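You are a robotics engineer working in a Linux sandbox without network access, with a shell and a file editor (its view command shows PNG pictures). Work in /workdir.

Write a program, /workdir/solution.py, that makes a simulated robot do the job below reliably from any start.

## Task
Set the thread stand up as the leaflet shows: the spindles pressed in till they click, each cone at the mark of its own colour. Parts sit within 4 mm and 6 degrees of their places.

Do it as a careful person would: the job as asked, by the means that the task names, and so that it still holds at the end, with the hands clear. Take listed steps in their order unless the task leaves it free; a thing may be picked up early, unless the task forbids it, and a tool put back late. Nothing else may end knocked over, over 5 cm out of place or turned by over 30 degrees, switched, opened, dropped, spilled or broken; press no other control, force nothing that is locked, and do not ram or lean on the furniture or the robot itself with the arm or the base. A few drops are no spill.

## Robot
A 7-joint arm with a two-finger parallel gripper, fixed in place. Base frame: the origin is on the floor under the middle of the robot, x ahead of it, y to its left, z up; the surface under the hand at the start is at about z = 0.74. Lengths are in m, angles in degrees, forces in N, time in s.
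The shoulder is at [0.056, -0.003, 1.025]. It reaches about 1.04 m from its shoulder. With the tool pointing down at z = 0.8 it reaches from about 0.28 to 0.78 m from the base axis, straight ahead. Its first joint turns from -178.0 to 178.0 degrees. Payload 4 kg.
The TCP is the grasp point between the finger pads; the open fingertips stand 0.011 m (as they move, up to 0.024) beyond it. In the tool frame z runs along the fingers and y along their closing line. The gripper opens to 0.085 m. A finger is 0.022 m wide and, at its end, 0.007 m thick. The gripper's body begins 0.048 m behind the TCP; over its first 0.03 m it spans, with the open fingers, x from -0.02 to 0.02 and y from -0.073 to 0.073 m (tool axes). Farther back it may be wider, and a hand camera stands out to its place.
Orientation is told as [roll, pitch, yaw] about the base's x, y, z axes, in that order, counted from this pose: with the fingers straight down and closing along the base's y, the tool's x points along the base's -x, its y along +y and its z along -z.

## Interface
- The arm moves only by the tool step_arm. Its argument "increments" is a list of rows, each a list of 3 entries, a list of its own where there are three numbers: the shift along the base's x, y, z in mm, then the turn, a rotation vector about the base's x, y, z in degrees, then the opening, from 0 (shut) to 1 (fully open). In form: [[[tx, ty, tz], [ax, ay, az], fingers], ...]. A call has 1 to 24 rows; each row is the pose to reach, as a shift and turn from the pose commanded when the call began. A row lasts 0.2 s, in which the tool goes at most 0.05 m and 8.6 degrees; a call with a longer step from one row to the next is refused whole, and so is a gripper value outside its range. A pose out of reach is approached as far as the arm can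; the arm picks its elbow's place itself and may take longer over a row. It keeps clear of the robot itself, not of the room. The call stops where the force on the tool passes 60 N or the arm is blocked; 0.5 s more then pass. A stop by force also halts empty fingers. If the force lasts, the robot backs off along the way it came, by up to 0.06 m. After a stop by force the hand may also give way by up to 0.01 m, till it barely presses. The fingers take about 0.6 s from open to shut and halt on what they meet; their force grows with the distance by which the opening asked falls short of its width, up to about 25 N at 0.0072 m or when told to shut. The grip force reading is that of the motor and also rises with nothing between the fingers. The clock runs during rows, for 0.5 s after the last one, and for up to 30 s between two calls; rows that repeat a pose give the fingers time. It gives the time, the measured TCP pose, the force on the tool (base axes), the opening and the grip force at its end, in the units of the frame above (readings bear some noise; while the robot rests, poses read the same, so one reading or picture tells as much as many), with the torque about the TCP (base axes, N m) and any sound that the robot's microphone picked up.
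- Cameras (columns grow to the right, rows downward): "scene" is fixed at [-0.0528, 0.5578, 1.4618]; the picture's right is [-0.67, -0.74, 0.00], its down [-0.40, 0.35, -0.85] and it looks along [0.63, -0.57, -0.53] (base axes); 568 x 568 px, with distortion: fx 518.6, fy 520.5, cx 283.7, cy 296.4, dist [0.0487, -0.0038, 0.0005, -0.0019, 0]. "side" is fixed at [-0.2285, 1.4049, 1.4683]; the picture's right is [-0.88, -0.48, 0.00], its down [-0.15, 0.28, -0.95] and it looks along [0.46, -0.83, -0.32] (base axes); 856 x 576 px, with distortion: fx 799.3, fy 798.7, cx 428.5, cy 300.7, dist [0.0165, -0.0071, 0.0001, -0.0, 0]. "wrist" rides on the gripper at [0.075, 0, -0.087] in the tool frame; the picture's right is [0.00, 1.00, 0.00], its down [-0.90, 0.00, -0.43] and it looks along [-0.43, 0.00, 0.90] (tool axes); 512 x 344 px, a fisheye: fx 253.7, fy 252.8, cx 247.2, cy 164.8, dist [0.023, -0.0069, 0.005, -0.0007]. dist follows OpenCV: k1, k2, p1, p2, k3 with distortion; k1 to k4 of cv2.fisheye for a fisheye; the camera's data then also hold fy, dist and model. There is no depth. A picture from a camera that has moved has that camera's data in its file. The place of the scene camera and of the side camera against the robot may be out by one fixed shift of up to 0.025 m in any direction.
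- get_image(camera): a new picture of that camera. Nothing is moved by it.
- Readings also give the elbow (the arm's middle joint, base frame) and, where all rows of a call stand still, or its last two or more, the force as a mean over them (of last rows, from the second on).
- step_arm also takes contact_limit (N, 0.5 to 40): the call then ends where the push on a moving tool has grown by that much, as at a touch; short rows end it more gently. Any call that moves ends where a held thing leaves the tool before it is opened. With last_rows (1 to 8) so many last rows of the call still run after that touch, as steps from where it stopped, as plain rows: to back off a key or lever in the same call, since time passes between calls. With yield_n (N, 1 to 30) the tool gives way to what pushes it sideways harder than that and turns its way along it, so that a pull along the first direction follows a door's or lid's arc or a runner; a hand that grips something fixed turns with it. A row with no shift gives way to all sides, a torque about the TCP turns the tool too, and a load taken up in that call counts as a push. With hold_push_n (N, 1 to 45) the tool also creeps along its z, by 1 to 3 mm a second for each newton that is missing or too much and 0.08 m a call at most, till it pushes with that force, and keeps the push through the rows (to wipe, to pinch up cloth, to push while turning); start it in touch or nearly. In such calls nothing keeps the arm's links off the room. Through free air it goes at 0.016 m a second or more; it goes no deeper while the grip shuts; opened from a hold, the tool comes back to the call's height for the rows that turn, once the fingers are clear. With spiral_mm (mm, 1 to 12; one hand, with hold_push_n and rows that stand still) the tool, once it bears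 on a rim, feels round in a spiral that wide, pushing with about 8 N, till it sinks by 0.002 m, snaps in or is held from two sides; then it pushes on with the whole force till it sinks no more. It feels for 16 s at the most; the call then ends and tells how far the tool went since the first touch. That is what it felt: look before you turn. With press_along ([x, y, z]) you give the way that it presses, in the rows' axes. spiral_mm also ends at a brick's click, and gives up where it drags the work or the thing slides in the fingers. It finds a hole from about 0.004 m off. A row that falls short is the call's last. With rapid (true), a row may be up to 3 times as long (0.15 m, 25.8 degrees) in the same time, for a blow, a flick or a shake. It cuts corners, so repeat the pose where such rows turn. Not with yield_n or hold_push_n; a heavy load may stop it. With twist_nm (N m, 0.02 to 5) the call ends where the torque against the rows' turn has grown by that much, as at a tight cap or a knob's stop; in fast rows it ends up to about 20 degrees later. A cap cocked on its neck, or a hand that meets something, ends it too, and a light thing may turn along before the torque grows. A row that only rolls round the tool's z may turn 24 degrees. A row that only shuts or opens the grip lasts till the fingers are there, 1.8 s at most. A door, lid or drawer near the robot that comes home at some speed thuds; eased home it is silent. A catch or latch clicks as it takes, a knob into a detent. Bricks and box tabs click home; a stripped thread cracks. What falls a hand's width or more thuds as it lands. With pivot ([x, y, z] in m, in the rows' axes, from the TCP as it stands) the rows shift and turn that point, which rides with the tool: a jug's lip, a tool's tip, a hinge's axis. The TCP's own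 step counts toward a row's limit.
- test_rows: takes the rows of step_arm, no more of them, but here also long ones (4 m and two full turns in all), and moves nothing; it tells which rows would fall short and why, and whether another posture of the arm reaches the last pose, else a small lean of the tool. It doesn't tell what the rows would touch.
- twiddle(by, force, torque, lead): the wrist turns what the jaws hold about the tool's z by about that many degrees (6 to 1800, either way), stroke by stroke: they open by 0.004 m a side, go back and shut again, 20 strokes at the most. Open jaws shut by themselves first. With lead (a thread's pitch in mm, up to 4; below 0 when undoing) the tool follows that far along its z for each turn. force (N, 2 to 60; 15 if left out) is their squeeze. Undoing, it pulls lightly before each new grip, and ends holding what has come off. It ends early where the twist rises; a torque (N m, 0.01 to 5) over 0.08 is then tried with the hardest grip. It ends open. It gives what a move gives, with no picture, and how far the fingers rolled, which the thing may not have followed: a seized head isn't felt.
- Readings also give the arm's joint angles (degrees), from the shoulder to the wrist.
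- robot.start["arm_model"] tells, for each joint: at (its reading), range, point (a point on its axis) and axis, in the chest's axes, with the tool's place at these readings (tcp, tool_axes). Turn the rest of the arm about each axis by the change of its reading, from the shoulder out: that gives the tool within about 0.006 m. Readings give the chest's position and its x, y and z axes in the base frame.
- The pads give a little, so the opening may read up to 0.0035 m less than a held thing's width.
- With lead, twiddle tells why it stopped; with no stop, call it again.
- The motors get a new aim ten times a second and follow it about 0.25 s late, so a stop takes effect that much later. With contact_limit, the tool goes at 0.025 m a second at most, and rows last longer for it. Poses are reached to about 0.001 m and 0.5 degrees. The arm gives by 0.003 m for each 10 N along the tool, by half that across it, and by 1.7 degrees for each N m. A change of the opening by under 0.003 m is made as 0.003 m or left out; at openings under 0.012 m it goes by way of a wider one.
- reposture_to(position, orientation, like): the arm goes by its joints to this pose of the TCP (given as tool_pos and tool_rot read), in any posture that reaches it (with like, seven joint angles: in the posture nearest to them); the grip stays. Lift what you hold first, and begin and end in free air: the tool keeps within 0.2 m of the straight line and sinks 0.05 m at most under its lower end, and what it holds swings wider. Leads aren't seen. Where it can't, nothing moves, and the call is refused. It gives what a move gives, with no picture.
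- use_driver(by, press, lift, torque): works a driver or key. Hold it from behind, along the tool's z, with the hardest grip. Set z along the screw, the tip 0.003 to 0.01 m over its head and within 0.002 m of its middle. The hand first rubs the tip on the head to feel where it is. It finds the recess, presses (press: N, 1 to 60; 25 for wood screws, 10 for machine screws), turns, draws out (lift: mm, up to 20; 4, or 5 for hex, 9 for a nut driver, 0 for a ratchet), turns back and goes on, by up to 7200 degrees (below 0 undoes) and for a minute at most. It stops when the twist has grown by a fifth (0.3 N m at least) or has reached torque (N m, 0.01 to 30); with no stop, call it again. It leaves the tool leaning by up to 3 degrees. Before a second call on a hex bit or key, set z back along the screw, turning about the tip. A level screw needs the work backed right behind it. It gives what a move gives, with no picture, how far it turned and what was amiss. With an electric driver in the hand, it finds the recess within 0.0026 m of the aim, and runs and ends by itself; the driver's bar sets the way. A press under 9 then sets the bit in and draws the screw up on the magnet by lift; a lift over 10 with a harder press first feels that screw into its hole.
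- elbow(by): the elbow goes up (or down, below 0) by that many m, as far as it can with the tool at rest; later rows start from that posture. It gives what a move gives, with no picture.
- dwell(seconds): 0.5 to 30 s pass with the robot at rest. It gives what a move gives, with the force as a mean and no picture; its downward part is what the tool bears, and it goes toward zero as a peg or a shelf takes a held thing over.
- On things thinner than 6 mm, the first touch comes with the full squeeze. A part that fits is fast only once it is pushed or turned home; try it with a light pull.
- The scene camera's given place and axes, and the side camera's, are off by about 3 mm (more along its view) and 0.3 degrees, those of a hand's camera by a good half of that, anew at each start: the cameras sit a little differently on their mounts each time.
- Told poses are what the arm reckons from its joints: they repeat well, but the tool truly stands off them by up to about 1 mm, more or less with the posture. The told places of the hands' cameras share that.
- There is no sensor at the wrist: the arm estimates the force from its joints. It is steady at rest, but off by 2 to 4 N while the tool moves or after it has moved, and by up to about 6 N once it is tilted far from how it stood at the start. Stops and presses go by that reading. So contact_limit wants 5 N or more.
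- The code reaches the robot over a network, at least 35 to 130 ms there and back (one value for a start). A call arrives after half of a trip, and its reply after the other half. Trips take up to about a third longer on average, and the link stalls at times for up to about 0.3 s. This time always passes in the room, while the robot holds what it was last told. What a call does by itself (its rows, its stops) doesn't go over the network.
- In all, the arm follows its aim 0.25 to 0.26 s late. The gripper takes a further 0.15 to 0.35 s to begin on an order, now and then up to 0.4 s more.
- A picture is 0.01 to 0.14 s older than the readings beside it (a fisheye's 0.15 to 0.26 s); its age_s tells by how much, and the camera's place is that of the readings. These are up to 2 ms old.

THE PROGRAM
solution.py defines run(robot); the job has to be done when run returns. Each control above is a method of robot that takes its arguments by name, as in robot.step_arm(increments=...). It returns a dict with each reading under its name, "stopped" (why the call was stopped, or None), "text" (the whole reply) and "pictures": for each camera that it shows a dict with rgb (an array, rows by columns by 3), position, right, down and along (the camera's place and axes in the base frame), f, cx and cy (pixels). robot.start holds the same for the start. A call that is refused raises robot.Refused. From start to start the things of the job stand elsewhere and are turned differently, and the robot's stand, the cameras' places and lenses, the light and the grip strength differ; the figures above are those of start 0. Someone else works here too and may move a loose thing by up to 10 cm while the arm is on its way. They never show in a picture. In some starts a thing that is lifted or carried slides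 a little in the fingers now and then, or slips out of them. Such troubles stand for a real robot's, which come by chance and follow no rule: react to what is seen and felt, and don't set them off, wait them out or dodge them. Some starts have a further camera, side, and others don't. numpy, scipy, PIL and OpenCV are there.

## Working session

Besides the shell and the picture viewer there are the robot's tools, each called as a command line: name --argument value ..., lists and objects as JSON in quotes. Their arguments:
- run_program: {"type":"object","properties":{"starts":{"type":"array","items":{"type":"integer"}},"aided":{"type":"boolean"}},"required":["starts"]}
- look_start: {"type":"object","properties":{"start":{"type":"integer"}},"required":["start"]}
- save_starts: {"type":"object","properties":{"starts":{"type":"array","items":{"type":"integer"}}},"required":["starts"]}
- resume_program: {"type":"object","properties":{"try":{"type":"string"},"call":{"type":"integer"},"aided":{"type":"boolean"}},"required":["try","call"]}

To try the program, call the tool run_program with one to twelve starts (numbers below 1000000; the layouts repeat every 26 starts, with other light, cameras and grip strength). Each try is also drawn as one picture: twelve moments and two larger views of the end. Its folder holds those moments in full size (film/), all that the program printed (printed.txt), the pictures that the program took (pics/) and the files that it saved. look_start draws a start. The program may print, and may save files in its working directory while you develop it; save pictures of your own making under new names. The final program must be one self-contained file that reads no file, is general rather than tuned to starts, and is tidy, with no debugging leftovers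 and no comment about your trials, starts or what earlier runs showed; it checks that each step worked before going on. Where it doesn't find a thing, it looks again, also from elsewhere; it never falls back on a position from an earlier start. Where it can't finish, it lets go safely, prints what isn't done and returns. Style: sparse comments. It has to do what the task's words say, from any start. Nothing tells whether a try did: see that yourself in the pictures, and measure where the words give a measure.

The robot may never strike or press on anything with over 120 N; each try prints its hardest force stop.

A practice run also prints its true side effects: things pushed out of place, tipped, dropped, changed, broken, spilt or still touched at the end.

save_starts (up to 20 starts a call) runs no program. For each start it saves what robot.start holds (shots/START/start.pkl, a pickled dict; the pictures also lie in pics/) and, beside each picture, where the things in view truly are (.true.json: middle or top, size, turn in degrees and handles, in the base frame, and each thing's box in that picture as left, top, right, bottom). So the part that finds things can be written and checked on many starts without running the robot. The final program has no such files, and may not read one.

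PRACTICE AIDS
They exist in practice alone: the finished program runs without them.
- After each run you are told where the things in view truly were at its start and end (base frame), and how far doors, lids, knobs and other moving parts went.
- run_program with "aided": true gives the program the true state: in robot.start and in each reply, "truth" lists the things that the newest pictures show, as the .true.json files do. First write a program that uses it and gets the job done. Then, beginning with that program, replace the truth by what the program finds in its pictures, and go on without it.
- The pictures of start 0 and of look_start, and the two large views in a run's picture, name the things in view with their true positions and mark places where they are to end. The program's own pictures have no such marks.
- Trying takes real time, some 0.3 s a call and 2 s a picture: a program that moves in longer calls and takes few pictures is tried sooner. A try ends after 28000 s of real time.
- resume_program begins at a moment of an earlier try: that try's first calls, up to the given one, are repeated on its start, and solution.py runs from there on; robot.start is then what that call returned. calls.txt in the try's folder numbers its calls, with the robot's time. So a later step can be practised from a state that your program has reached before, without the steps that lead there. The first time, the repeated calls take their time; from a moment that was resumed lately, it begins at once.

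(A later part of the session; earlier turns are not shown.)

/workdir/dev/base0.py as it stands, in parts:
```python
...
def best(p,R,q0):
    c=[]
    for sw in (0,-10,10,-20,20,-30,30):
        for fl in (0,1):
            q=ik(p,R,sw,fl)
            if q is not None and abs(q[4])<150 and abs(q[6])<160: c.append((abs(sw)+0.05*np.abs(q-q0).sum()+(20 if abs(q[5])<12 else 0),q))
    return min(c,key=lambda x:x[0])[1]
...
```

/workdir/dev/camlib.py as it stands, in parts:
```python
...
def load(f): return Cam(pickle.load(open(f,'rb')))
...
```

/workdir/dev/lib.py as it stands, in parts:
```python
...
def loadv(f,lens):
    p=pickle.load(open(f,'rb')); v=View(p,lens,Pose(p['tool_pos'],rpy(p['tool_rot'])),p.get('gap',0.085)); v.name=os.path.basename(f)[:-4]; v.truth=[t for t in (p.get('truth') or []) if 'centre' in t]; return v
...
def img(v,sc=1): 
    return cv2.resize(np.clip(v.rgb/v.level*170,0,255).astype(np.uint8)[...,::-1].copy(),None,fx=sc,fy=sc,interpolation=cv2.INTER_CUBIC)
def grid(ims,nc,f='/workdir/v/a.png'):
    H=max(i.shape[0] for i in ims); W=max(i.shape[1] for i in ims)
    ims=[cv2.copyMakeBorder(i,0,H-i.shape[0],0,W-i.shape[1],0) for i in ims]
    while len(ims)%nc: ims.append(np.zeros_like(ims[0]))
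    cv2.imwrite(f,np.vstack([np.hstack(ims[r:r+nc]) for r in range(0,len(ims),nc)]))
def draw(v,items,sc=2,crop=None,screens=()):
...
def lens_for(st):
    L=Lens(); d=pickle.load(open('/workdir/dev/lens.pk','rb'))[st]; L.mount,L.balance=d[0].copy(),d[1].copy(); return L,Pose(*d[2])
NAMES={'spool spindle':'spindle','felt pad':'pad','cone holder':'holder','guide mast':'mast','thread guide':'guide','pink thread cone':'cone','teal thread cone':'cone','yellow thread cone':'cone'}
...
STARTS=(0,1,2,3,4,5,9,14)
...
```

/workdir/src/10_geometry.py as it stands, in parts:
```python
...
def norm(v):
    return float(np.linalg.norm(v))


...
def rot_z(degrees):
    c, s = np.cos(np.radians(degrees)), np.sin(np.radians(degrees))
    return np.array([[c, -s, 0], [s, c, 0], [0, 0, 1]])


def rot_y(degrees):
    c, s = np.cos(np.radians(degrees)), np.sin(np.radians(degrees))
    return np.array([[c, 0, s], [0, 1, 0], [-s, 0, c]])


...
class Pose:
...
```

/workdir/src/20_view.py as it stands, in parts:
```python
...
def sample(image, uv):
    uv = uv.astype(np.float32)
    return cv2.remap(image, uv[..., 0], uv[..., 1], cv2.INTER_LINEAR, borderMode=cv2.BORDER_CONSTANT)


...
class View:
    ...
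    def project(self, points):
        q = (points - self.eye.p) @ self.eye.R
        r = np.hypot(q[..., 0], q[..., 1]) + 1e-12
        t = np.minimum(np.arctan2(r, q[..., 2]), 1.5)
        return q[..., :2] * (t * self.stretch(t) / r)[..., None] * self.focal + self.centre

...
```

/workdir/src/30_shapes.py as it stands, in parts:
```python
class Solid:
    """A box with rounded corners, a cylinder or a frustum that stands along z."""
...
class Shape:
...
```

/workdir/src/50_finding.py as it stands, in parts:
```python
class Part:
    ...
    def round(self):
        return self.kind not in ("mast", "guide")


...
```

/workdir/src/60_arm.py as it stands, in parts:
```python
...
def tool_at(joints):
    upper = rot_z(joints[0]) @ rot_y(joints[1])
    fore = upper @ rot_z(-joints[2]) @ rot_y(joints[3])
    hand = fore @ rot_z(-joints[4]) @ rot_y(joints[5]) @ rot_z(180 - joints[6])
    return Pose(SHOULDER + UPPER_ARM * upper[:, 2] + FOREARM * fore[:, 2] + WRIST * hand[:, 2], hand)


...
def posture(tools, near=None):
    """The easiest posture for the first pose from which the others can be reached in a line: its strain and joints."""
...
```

```bash
cd /workdir/dev; python3 - <<'E'
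from lib import *
N={}
for f in glob.glob('/workdir/runs/007_start*/*.pkl'):
    p=pickle.load(open(f,'rb'))
    T=p.get('truth') or []
    if isinstance(T,dict): T=T['things']
    for t in T:
        if 'centre' in t: N.setdefault(t['name'],{})[f.split('/')[3]]=t
for n in N:
    if n not in NAMES: 
        for k,t in N[n].items(): print(n,k,{a:b for a,b in t.items() if a in('centre','size','yaw','tilt','foot_top_z')})
ims=[]
for st in (0,4,9,14):
    L,b=lens_for(st)
    for i in (1,2,3): ims.append(img(loadv(f'/workdir/runs/007_start{st}/sv{i}.pkl',L)))
grid(ims,3)
E
```

```text
cone tray 007_start1 {'centre': [0.633, 0.169, 0.752], 'size': [0.25, 0.31, 0.024], 'yaw': -102.0, 'tilt': 0, 'foot_top_z': [0.74, 0.764]}
cone tray 007_start9 {'centre': [0.683, 0.219, 0.752], 'size': [0.25, 0.31, 0.024], 'yaw': -102.0, 'tilt': 0, 'foot_top_z': [0.74, 0.764]}
cone tray 007_start14 {'centre': [0.633, 0.32, 0.752], 'size': [0.25, 0.31, 0.024], 'yaw': -102.0, 'tilt': 0, 'foot_top_z': [0.74, 0.764]}
cone tray 007_start2 {'centre': [0.633, 0.22, 0.752], 'size': [0.25, 0.31, 0.024], 'yaw': -102.0, 'tilt': 0, 'foot_top_z': [0.74, 0.764]}
cone tray 007_start3 {'centre': [0.633, 0.219, 0.752], 'size': [0.25, 0.31, 0.024], 'yaw': -102.0, 'tilt': 0, 'foot_top_z': [0.74, 0.764]}
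cone tray 007_start4 {'centre': [0.633, 0.319, 0.752], 'size': [0.25, 0.31, 0.024], 'yaw': -102.0, 'tilt': 0, 'foot_top_z': [0.74, 0.764]}
cone tray 007_start0 {'centre': [0.633, 0.169, 0.752], 'size': [0.25, 0.31, 0.024], 'yaw': -102.0, 'tilt': 0, 'foot_top_z': [0.74, 0.764]}
cone tray 007_start5 {'centre': [0.633, 0.219, 0.752], 'size': [0.25, 0.31, 0.024], 'yaw': -102.0, 'tilt': 0, 'foot_top_z': [0.74, 0.764]}
yellow napkin 007_start1 {'centre': [0.545, 0.538, 0.754]}
yellow napkin 007_start9 {'centre': [0.595, 0.588, 0.754]}
yellow napkin 007_start14 {'centre': [0.544, 0.688, 0.754]}
yellow napkin 007_start2 {'centre': [0.544, 0.588, 0.754]}
yellow napkin 007_start3 {'centre': [0.545, 0.588, 0.754]}
yellow napkin 007_start4 {'centre': [0.545, 0.688, 0.754]}
yellow napkin 007_start0 {'centre': [0.545, 0.538, 0.754]}
yellow napkin 007_start5 {'centre': [0.545, 0.588, 0.754]}
spindle tray 007_start1 {'centre': [0.597, -0.49, 0.76], 'size': [0.25, 0.31, 0.041], 'yaw': -94.0, 'tilt': 0, 'foot_top_z': [0.74, 0.781]}
spindle tray 007_start9 {'centre': [0.643, -0.439, 0.76], 'size': [0.25, 0.31, 0.041], 'yaw': -91.0, 'tilt': 0, 'foot_top_z': [0.74, 0.781]}
spindle tray 007_start14 {'centre': [0.624, -0.347, 0.76], 'size': [0.25, 0.31, 0.041], 'yaw': -82.0, 'tilt': 0, 'foot_top_z': [0.74, 0.781]}
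spindle tray 007_start2 {'centre': [0.596, -0.459, 0.76], 'size': [0.25, 0.31, 0.041], 'yaw': -81.0, 'tilt': 0, 'foot_top_z': [0.74, 0.781]}
spindle tray 007_start3 {'centre': [0.613, -0.459, 0.76], 'size': [0.25, 0.31, 0.041], 'yaw': -82.0, 'tilt': 0, 'foot_top_z': [0.74, 0.781]}
spindle tray 007_start4 {'centre': [0.595, -0.334, 0.76], 'size': [0.25, 0.31, 0.041], 'yaw': -87.0, 'tilt': 0, 'foot_top_z': [0.74, 0.781]}
spindle tray 007_start0 {'centre': [0.593, -0.485, 0.76], 'size': [0.25, 0.31, 0.041], 'yaw': -89.0, 'tilt': 0, 'foot_top_z': [0.74, 0.781]}
spindle tray 007_start5 {'centre': [0.618, -0.464, 0.76], 'size': [0.25, 0.31, 0.041], 'yaw': -89.0, 'tilt': 0, 'foot_top_z': [0.74, 0.781]}
thread stand base 007_start1 {'centre': [0.628, -0.15, 0.763], 'size': [0.3, 0.13, 0.047], 'yaw': -90.0, 'tilt': 0, 'foot_top_z': [0.74, 0.787]}
thread stand base 007_start9 {'centre': [0.678, -0.1, 0.763], 'size': [0.3, 0.13, 0.047], 'yaw': -90.0, 'tilt': 0, 'foot_top_z': [0.74, 0.787]}
thread stand base 007_start14 {'centre': [0.628, 0.0, 0.763], 'size': [0.3, 0.13, 0.047], 'yaw': -90.0, 'tilt': 0, 'foot_top_z': [0.74, 0.787]}
thread stand base 007_start2 {'centre': [0.628, -0.1, 0.763], 'size': [0.3, 0.13, 0.047], 'yaw': -90.0, 'tilt': 0, 'foot_top_z': [0.74, 0.787]}
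thread stand base 007_start3 {'centre': [0.628, -0.1, 0.763], 'size': [0.3, 0.13, 0.047], 'yaw': -90.0, 'tilt': 0, 'foot_top_z': [0.74, 0.787]}
thread stand base 007_start4 {'centre': [0.628, 0.0, 0.763], 'size': [0.3, 0.13, 0.047], 'yaw': -90.0, 'tilt': 0, 'foot_top_z': [0.74, 0.787]}
thread stand base 007_start0 {'centre': [0.628, -0.15, 0.763], 'size': [0.3, 0.13, 0.047], 'yaw': -90.0, 'tilt': 0, 'foot_top_z': [0.74, 0.787]}
thread stand base 007_start5 {'centre': [0.628, -0.1, 0.763], 'size': [0.3, 0.13, 0.047], 'yaw': -90.0, 'tilt': 0, 'foot_top_z': [0.74, 0.787]}
leaflet 007_start1 {'centre': [0.876, -0.15, 0.873], 'size': [0.42, 0.193, 0.265], 'yaw': -90.0, 'tilt': 0, 'foot_top_z': [0.74, 1.005]}
leaflet 007_start9 {'centre': [0.927, -0.119, 0.873], 'size': [0.42, 0.193, 0.265], 'yaw': -90.0, 'tilt': 0, 'foot_top_z': [0.74, 1.005]}
leaflet 007_start14 {'centre': [0.877, 0.001, 0.873], 'size': [0.42, 0.193, 0.265], 'yaw': -90.0, 'tilt': 0, 'foot_top_z': [0.74, 1.005]}
leaflet 007_start2 {'centre': [0.882, -0.09, 0.873], 'size': [0.42, 0.193, 0.265], 'yaw': -91.0, 'tilt': 0, 'foot_top_z': [0.74, 1.005]}
leaflet 007_start3 {'centre': [0.87, -0.085, 0.873], 'size': [0.42, 0.193, 0.265], 'yaw': -93.0, 'tilt': 0, 'foot_top_z': [0.74, 1.005]}
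leaflet 007_start4 {'centre': [0.87, -0.048, 0.873], 'size': [0.42, 0.193, 0.265], 'yaw': -91.0, 'tilt': 0, 'foot_top_z': [0.74, 1.005]}
leaflet 007_start0 {'centre': [0.876, -0.131, 0.873], 'size': [0.42, 0.193, 0.265], 'yaw': -90.0, 'tilt': 0, 'foot_top_z': [0.74, 1.005]}
leaflet 007_start5 {'centre': [0.876, -0.1, 0.873], 'size': [0.42, 0.193, 0.265], 'yaw': -90.0, 'tilt': 0, 'foot_top_z': [0.74, 1.005]}
pink napkin 007_start2 {'centre': [0.355, 0.631, 0.76]}
```

```bash
cd /workdir/dev; cat > t13.py <<'E'
from lib import *
ims=[]
for st in STARTS:
    L,b=lens_for(st); V=[loadv(f'/workdir/runs/007_start{st}/sv{i}.pkl',L) for i in range(5)]
    t=None
    for f in glob.glob(f'/workdir/runs/007_start{st}/*.pkl'):
        T=pickle.load(open(f,'rb')).get('truth') or []
        for x in T:
            if x['name']=='leaflet': t=x
        if t: break
    R=rot_z(t['yaw']+90)
    for W,H,tl in ((.21,.283,20),(.21,.297,27),(.21,.31,32)):
        sh=Shape(Solid('white',(0,H),half=(.001,W))); g=Pose(np.r_[t['centre'][:2],.74]+R@[-.0965,0,0],R@rot_y(tl))
        f=Fit(sh,g,V,(.01,.01,.002),(.3,4,2)); print(st,(f.pose.p-g.p)*1e3,round(f.pose.tilt,1),round(f.support,2),end=' | ')
        if tl==27 and st in (0,4): ims+=[draw(v,[(sh,f.pose)],1) for v in V[1:4]]
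    print(f.pose.p-b.p)
grid(ims,3)
q=np.array([-34.0,14.4,3.9,89.0,-8.1,63.3,-151.5]); T=tool_at(q); print(T.p,Rotation.from_matrix(T.R@TOOL_DOWN).as_euler('xyz',degrees=True),posture([T]))
q=np.array([-50.8, 15.2, 3.3, 84.1, -0.9, 80.6, -125.8]); T=tool_at(q); print(T.p*1000,Rotation.from_matrix(T.R@TOOL_DOWN).as_euler('xyz',degrees=True),posture([T]))
E
python3 t13.py
```

```text
0 [0.33 1.28 4.52] 29.9 0.43 | 0 [0.3  1.26 4.47] 30.2 0.5 | 0 [0.41 1.28 4.35] 30.1 0.52 | [0.17 0.02 0.  ]
1 [-0.08 -0.87  4.32] 29.7 0.4 | 1 [ 0.13 -0.87  4.14] 29.6 0.47 | 1 [ 0.12 -0.89  4.  ] 29.9 0.49 | [ 0.17 -0.    0.  ]
2 [ 0.37 -0.24  4.83] 29.6 0.48 | 2 [ 0.36 -0.27  4.81] 29.8 0.51 | 2 [ 0.27 -0.32  4.82] 30.3 0.51 | [0.17 0.01 0.  ]
3 [ 0.67 -0.2   5.65] 29.4 0.47 | 3 [ 0.75 -0.25  5.53] 29.6 0.53 | 3 [ 0.78 -0.29  5.45] 29.9 0.54 | [0.16 0.02 0.  ]
4 [-1.   -0.59  5.61] 29.9 0.44 | 4 [-0.81 -0.59  5.49] 29.6 0.52 | 4 [-0.9  -0.63  5.42] 30.2 0.56 | [ 0.16 -0.05  0.  ]
5 [0.69 0.78 5.68] 30.3 0.48 | 5 [0.65 0.79 5.68] 30.5 0.5 | 5 [0.69 0.76 5.61] 30.7 0.51 | [0.16 0.   0.01]
9 [0.44 0.64 4.09] 29.4 0.46 | 9 [0.6  0.64 3.95] 29.4 0.48 | 9 [0.15 0.58 4.26] 30.3 0.48 | [ 0.17 -0.02  0.01]
14 [ 0.11 -1.06  4.62] 29.8 0.4 | 14 [ 0.16 -1.09  4.49] 29.9 0.46 | 14 [ 0.27 -1.11  4.31] 30.0 0.47 | [0.17 0.   0.  ]
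[ 0.47 -0.26  1.06] [ -0.16 -14.9  -11.94] (0.0, array([ -36.99,   14.37,    0.  ,   89.  ,   -6.84,   63.17, -152.6 ]))
[ 312.   -337.32 1070.92] [-0.09 -0.09  0.07] (0.0, array([ -53.25,   15.18,    0.  ,   84.1 ,   -0.02,   80.59, -126.67]))
```

```bash
cd /workdir; df -h . | tail -1; ls runs; ls runs/007_start0/pics | head -5; cat runs/007_start0/pics/$(ls runs/007_start0/pics | grep json | head -2 | tail -1) | head -c 900; echo; grep -h repo runs/007_start0/log.txt | head -8; grep -h -A7 "near spool" runs/007_start2/log.txt | head -30 | cut -c1-220; sed -n 150,200p solution.py
```

```text
/dev/vda        252G  2.8G   79G   4% /
003_start0
004_start0
004_start1
005_start1
006_start1
007_start0
007_start1
007_start14
007_start2
007_start3
007_start4
007_start5
007_start9
000_scene.json
000_scene.png
000_side.json
000_side.png
000_wrist.json
{"position": [-0.2285, 1.4049, 1.4683], "right": [-0.877, -0.4805, 0.0], "down": [-0.1536, 0.2804, -0.9475], "along": [0.4553, -0.831, -0.3197], "f": 799.3, "cx": 428.5, "cy": 300.7, "fy": 798.7, "dist": [0.0165, -0.0071, 0.0001, -0.0, 0], "model": "radial", "age_s": 0.093}
repo 2.1 0.3,0.2,-0.3 [0.0, -12.2, -30.2] like -22.3,14.1,32.5,89.2,-13.2,68.2,-152.9 J -21.3,13.0,33.5,90.3,-12.8,67.9,-153.1 None
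repo 3.2 -0.5,-0.4,-0.2 [0.0, -0.1, 19.9] like -15.2,39.1,-0.0,62.4,0.0,78.6,-144.8 J -13.8,38.9,3.3,62.6,-2.2,78.5,-143.2 None
repo 8.1 0.1,0.3,-0.3 [-0.2, -14.9, -23.9] like -48.1,26.9,-0.0,70.6,-6.5,68.8,-154.2 J -47.5,26.9,1.1,70.7,-6.9,68.9,-153.8 None
repo 1.9 0.4,-0.4,-0.3 [0.0, -14.7, -28.1] like -52.1,34.6,0.0,57.6,-6.2,74.1,-155.3 J -50.1,34.9,4.4,57.2,-9.1,74.8,-153.3 None
repo 2.9 0.6,0.6,-0.4 [0.0, -14.8, -32.1] like -55.5,44.5,0.0,39.2,-6.0,82.4,-156.5 J -54.3,44.7,3.7,38.9,-8.7,83.0,-155.4 None
repo 3.3 -0.6,0.3,-0.5 [0.2, -20.0, 33.8] like 5.5,10.4,0.0,114.1,-15.1,38.7,-141.0 J 3.7,10.5,-1.7,114.1,-14.8,38.7,-141.3 None
repo 1.1 0.3,-0.7,0.0 [0.2, -20.1, 33.7] like 5.3,10.4,0.0,114.1,-15.1,38.7,-141.0 J 7.4,10.3,2.9,114.2,-16.6,39.0,-139.4 None
repo 2.2 0.2,0.4,1.2 [0.2, -20.0, 34.2] like 5.5,10.3,0.0,114.2,-15.1,38.7,-141.0 J 8.0,10.2,3.4,114.1,-16.6,39.5,-139.2 None
  REL near spool spindle 8.8,0.2,34.6 tilt 0 yaw -57.0 gap 0.0088 33.9
t 57.7 at 612.9,-200.4,829.6 err 0.4,0.3,4.1 0.2,-0.3,-0.1 F 0.1,0.3,1.3 gap 0.0088 33.5 stopped in row 2: the force on the tool changed by a 
  END foot z 0.7471
t 59.2 at 612.9,-200.4,829.6 err 0.0,0.0,0.0 0.0,0.0,0.0 F -0.4,0.1,0.7 gap 0.0387 0.1  
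t 60.4 at 612.9,-200.1,890.0 err 0.0,0.3,0.4 -0.1,0.0,-0.0 F 1.6,0.8,-0.2 gap 0.0387 0.1  
  AT [ 0.614 -0.2    0.794] 0
== spool spindle 1 0
t 62.0 at 612.5,-200.4,1060.3 err -0.4,0.0,0.3 -0.1,0.0,-0.0 F 0.5,1.8,-0.4 gap 0.0387 0.1  
--
  REL near spool spindle 8.6,-0.1,33.6 tilt 0 yaw -44.0 gap 0.0088 34.1
t 78.4 at 613.9,-100.1,829.5 err 0.7,-0.3,4.0 -0.1,0.1,-0.2 F -0.7,0.9,1.9 gap 0.0088 33.6 stopped in row 2: the force on the tool changed by a 
  END foot z 0.747
t 79.8 at 613.7,-100.1,829.2 err -0.2,0.0,-0.3 -0.0,0.1,-0.0 F -0.6,0.7,0.6 gap 0.0387 0.0  
t 80.9 at 613.4,-100.2,889.8 err -0.5,-0.1,0.3 0.0,0.0,0.0 F -1.3,-0.1,0.0 gap 0.0385 0.1  
  AT [ 0.614 -0.1    0.794] 0
== spool spindle 2 0
t 82.5 at 613.0,-100.3,1060.2 err -0.9,-0.2,0.2 0.0,0.0,0.0 F 1.1,0.3,-1.1 gap 0.0385 0.1  
--
  REL near spool spindle 9.4,-0.1,34.4 tilt 0 yaw -31.0 gap 0.0088 33.5
t 101.7 at 614.2,0.2,828.4 err 0.5,0.2,2.9 -0.1,-0.1,0.1 F 0.9,-0.5,0.5 gap 0.0088 34.3 stopped in row 2: the force on the tool changed by a {'heard': 'snap'}
  END foot z 0.7459
t 103.1 at 614.2,0.2,828.4 err 0.0,0.0,0.0 0.0,0.0,0.0 F 0.1,-0.2,0.1 gap 0.0385 0.1  
t 104.2 at 613.8,0.6,889.4 err -0.4,0.4,1.0 0.0,0.0,0.0 F -0.3,0.1,0.4 gap 0.0385 0.0  
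  AT [0.614 0.    0.793] 0
== felt pad 0 0
t 105.6 at 614.0,0.2,970.7 err -0.2,0.0,0.7 -0.1,-0.0,-0.1 F 0.2,1.9,1.9 gap 0.0385 0.0  
        if lost(): continue
        a.go(np.r_[seat[:2],zend-0.003]+off,contact_limit=6)
        if a.p[2]-off[2]>zend+0.006 and name!='felt pad':
            a.go(hold_push_n=10,spiral_mm=4,press_along=[0,0,-1],n=3)
            if a.p[2]-off[2]>zend+0.003: a.go(a.cp+(zend-0.003-a.p[2]+off[2])*Z,contact_limit=6)
        print('  END foot z',round(a.p[2]-off[2],4))
        a.go(g=op); a.go(a.cp+(0.10 if 'pad' in name else 0.06)*Z); see(f'{tag}_{att}g'); print('  AT',k['c'],k.get('tilt')); k['held']=0; k['done']=1
        if name=='guide mast':
            a.go(a.cp+[0,0.05,0.02],rpy([0,-10,-25])); see(f'{tag}_{att}h')
            a.go(a.cp+[0,-0.1,0.0],rpy([0,-10,30])); see(f'{tag}_{att}i')
        if name=='thread guide':
            top=cen()+0.012*Z
            a.go(top+0.06*Z,rpy([0,0,20]),g=0,hold=3); a.go(top+0.0*Z,contact_limit=10); a.go(top+0.06*Z,g=1); see(f'{tag}_{att}h'); print('  AT',k['c'],k.get('tilt'))
        break
    see('end','scene')
```

```bash
cd /workdir/dev; python3 - <<'E'
from lib import *
# orthophoto of the table from survey views, to see the table edge, racks and trays
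ims=[]
for st in (0,14):
    L,b=lens_for(st); V=[loadv(f'/workdir/runs/007_start{st}/sv{i}.pkl',L) for i in range(5)]
    x,y=np.meshgrid(np.arange(1.0,0.2,-0.002),np.arange(0.8,-0.8,-0.002),indexing='ij'); P=np.dstack([x,y,np.full(x.shape,.746)])
    acc=np.zeros(x.shape+(3,)); best=np.full(x.shape,9.)
    for v in V:
        uv=v.project(P); ok=sample(v.free,uv)>.99; d=np.linalg.norm(P-v.eye.p,axis=-1); m=ok&(d<best); acc[m]=sample(v.rgb/v.level,uv)[m]; best[m]=d[m]
    im=np.clip(acc*170,0,255).astype(np.uint8)[...,::-1].copy()
    for xx in np.arange(.3,1,.1): cv2.line(im,(0,int((1-xx)/.002)),(15,int((1-xx)/.002)),(0,0,255)); cv2.putText(im,f'{xx:.1f}',(16,int((1-xx)/.002)),0,.4,(0,0,255))
    ims.append(im)
grid(ims,1)
E
```

```text
(no output)
```

View /workdir/v/a.png

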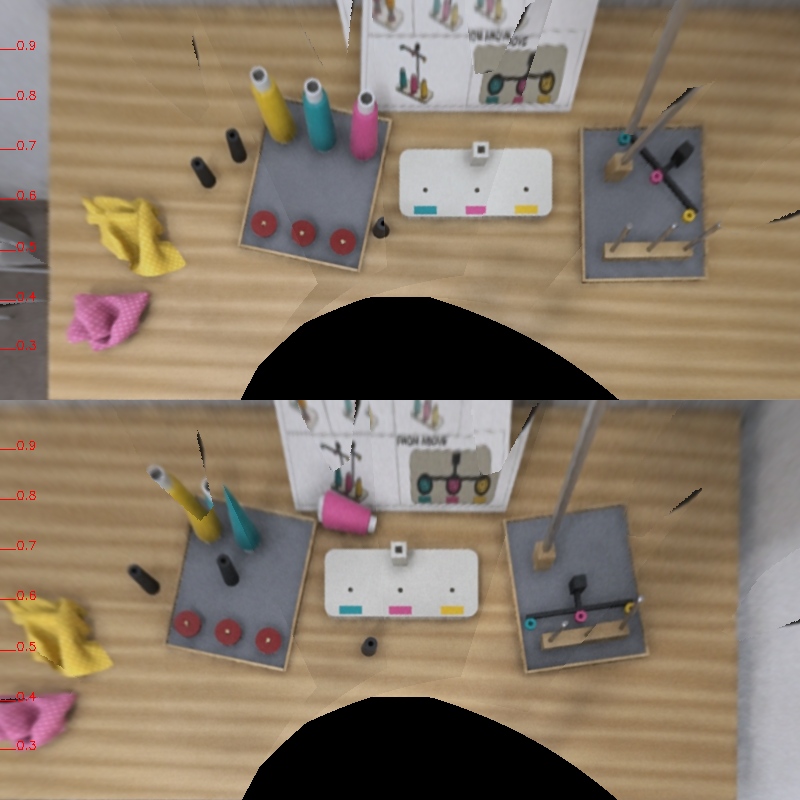

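```bash
cd /workdir; for s in 0 1 2 3 4 5 9 14; do echo -n "$s: "; grep -h -A4 "near spool" runs/007_start$s/log.txt | grep -E "snap|END" | sed -E 's/.*(snap).*/\1/; s/.*END foot z//' | tr '\n' ' '; echo; done; grep -h "snap" runs/00[567]*/log.txt | cut -c1-160 | head -30
```

```text
0: snap  0.746  0.7477 
1:  0.7476 snap  0.7461  0.7474 
2:  0.7471  0.747 snap  0.7459 
3:  0.7473  0.7471  0.7467 
4:  0.7472 snap  0.7456  0.7474 
5:  0.747 snap  0.7464  0.7473 
9:  0.7382  0.7383  0.7383 
14: snap  0.7463 snap  0.7459  0.7464 
t 15.2 at 613.5,-250.1,828.2 err -0.8,-0.4,6.2 0.0,0.0,-0.1 F -2.7,-0.5,-0.1 gap 0.0087 23.8 J -26,52,-3,66,2,62,-142 stopped in row 2: the force on the tool ch
t 63.9 at 612.5,-150.2,827.9 err -1.3,-0.1,-12.1 0.3,-0.5,0.1 F 1.0,1.1,2.9 gap 0.0087 24.4 J -25,40,-6,98,-15,25,-137 stopped in row 4: it sank and bears again
heard: snap
t 97.9 at 613.7,-50.1,828.4 err 0.0,0.2,6.4 -0.0,0.0,-0.3 F -0.6,0.8,1.2 gap 0.0087 24.3 J -22,38,-14,106,-17,16,-132 stopped in row 2: the force on the tool ch
t 47.9 at 613.6,-249.9,828.1 err 0.7,-0.2,3.0 -0.1,-0.2,-0.0 F 0.6,-0.7,-1.3 gap 0.0089 25.2 stopped in row 2: the force on the tool changed by a {'heard': 'sna
t 68.9 at 614.2,-150.1,828.3 err 1.0,-0.6,3.1 -0.0,0.1,-0.0 F 2.0,1.0,0.2 gap 0.0087 23.6 stopped in row 2: the force on the tool changed by a {'heard': 'snap'}
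t 59.2 at 613.4,-100.3,828.8 err 0.2,-0.1,3.3 -0.0,0.0,-0.2 F 0.9,0.3,-1.0 gap 0.0088 37.0 stopped in row 2: the force on the tool changed by a {'heard': 'snap'
t 81.0 at 613.6,-0.3,827.8 err 0.5,-0.6,2.9 -0.1,-0.0,-0.0 F 0.6,0.5,-0.8 gap 0.0088 36.8 stopped in row 2: the force on the tool changed by a {'heard': 'snap'}
t 101.7 at 614.2,0.2,828.4 err 0.5,0.2,2.9 -0.1,-0.1,0.1 F 0.9,-0.5,0.5 gap 0.0088 34.3 stopped in row 2: the force on the tool changed by a {'heard': 'snap'}
t 68.8 at 613.9,0.3,828.2 err 1.5,-0.3,2.6 -0.2,0.2,0.2 F 1.2,1.5,1.3 gap 0.009 36.5 stopped in row 2: the force on the tool changed by a {'heard': 'snap'}
t 68.8 at 613.4,-100.4,828.0 err 0.6,-0.1,3.4 0.2,-0.1,0.1 F 0.7,-0.3,-2.2 gap 0.0087 21.1 stopped in row 2: the force on the tool changed by a {'heard': 'snap'
```

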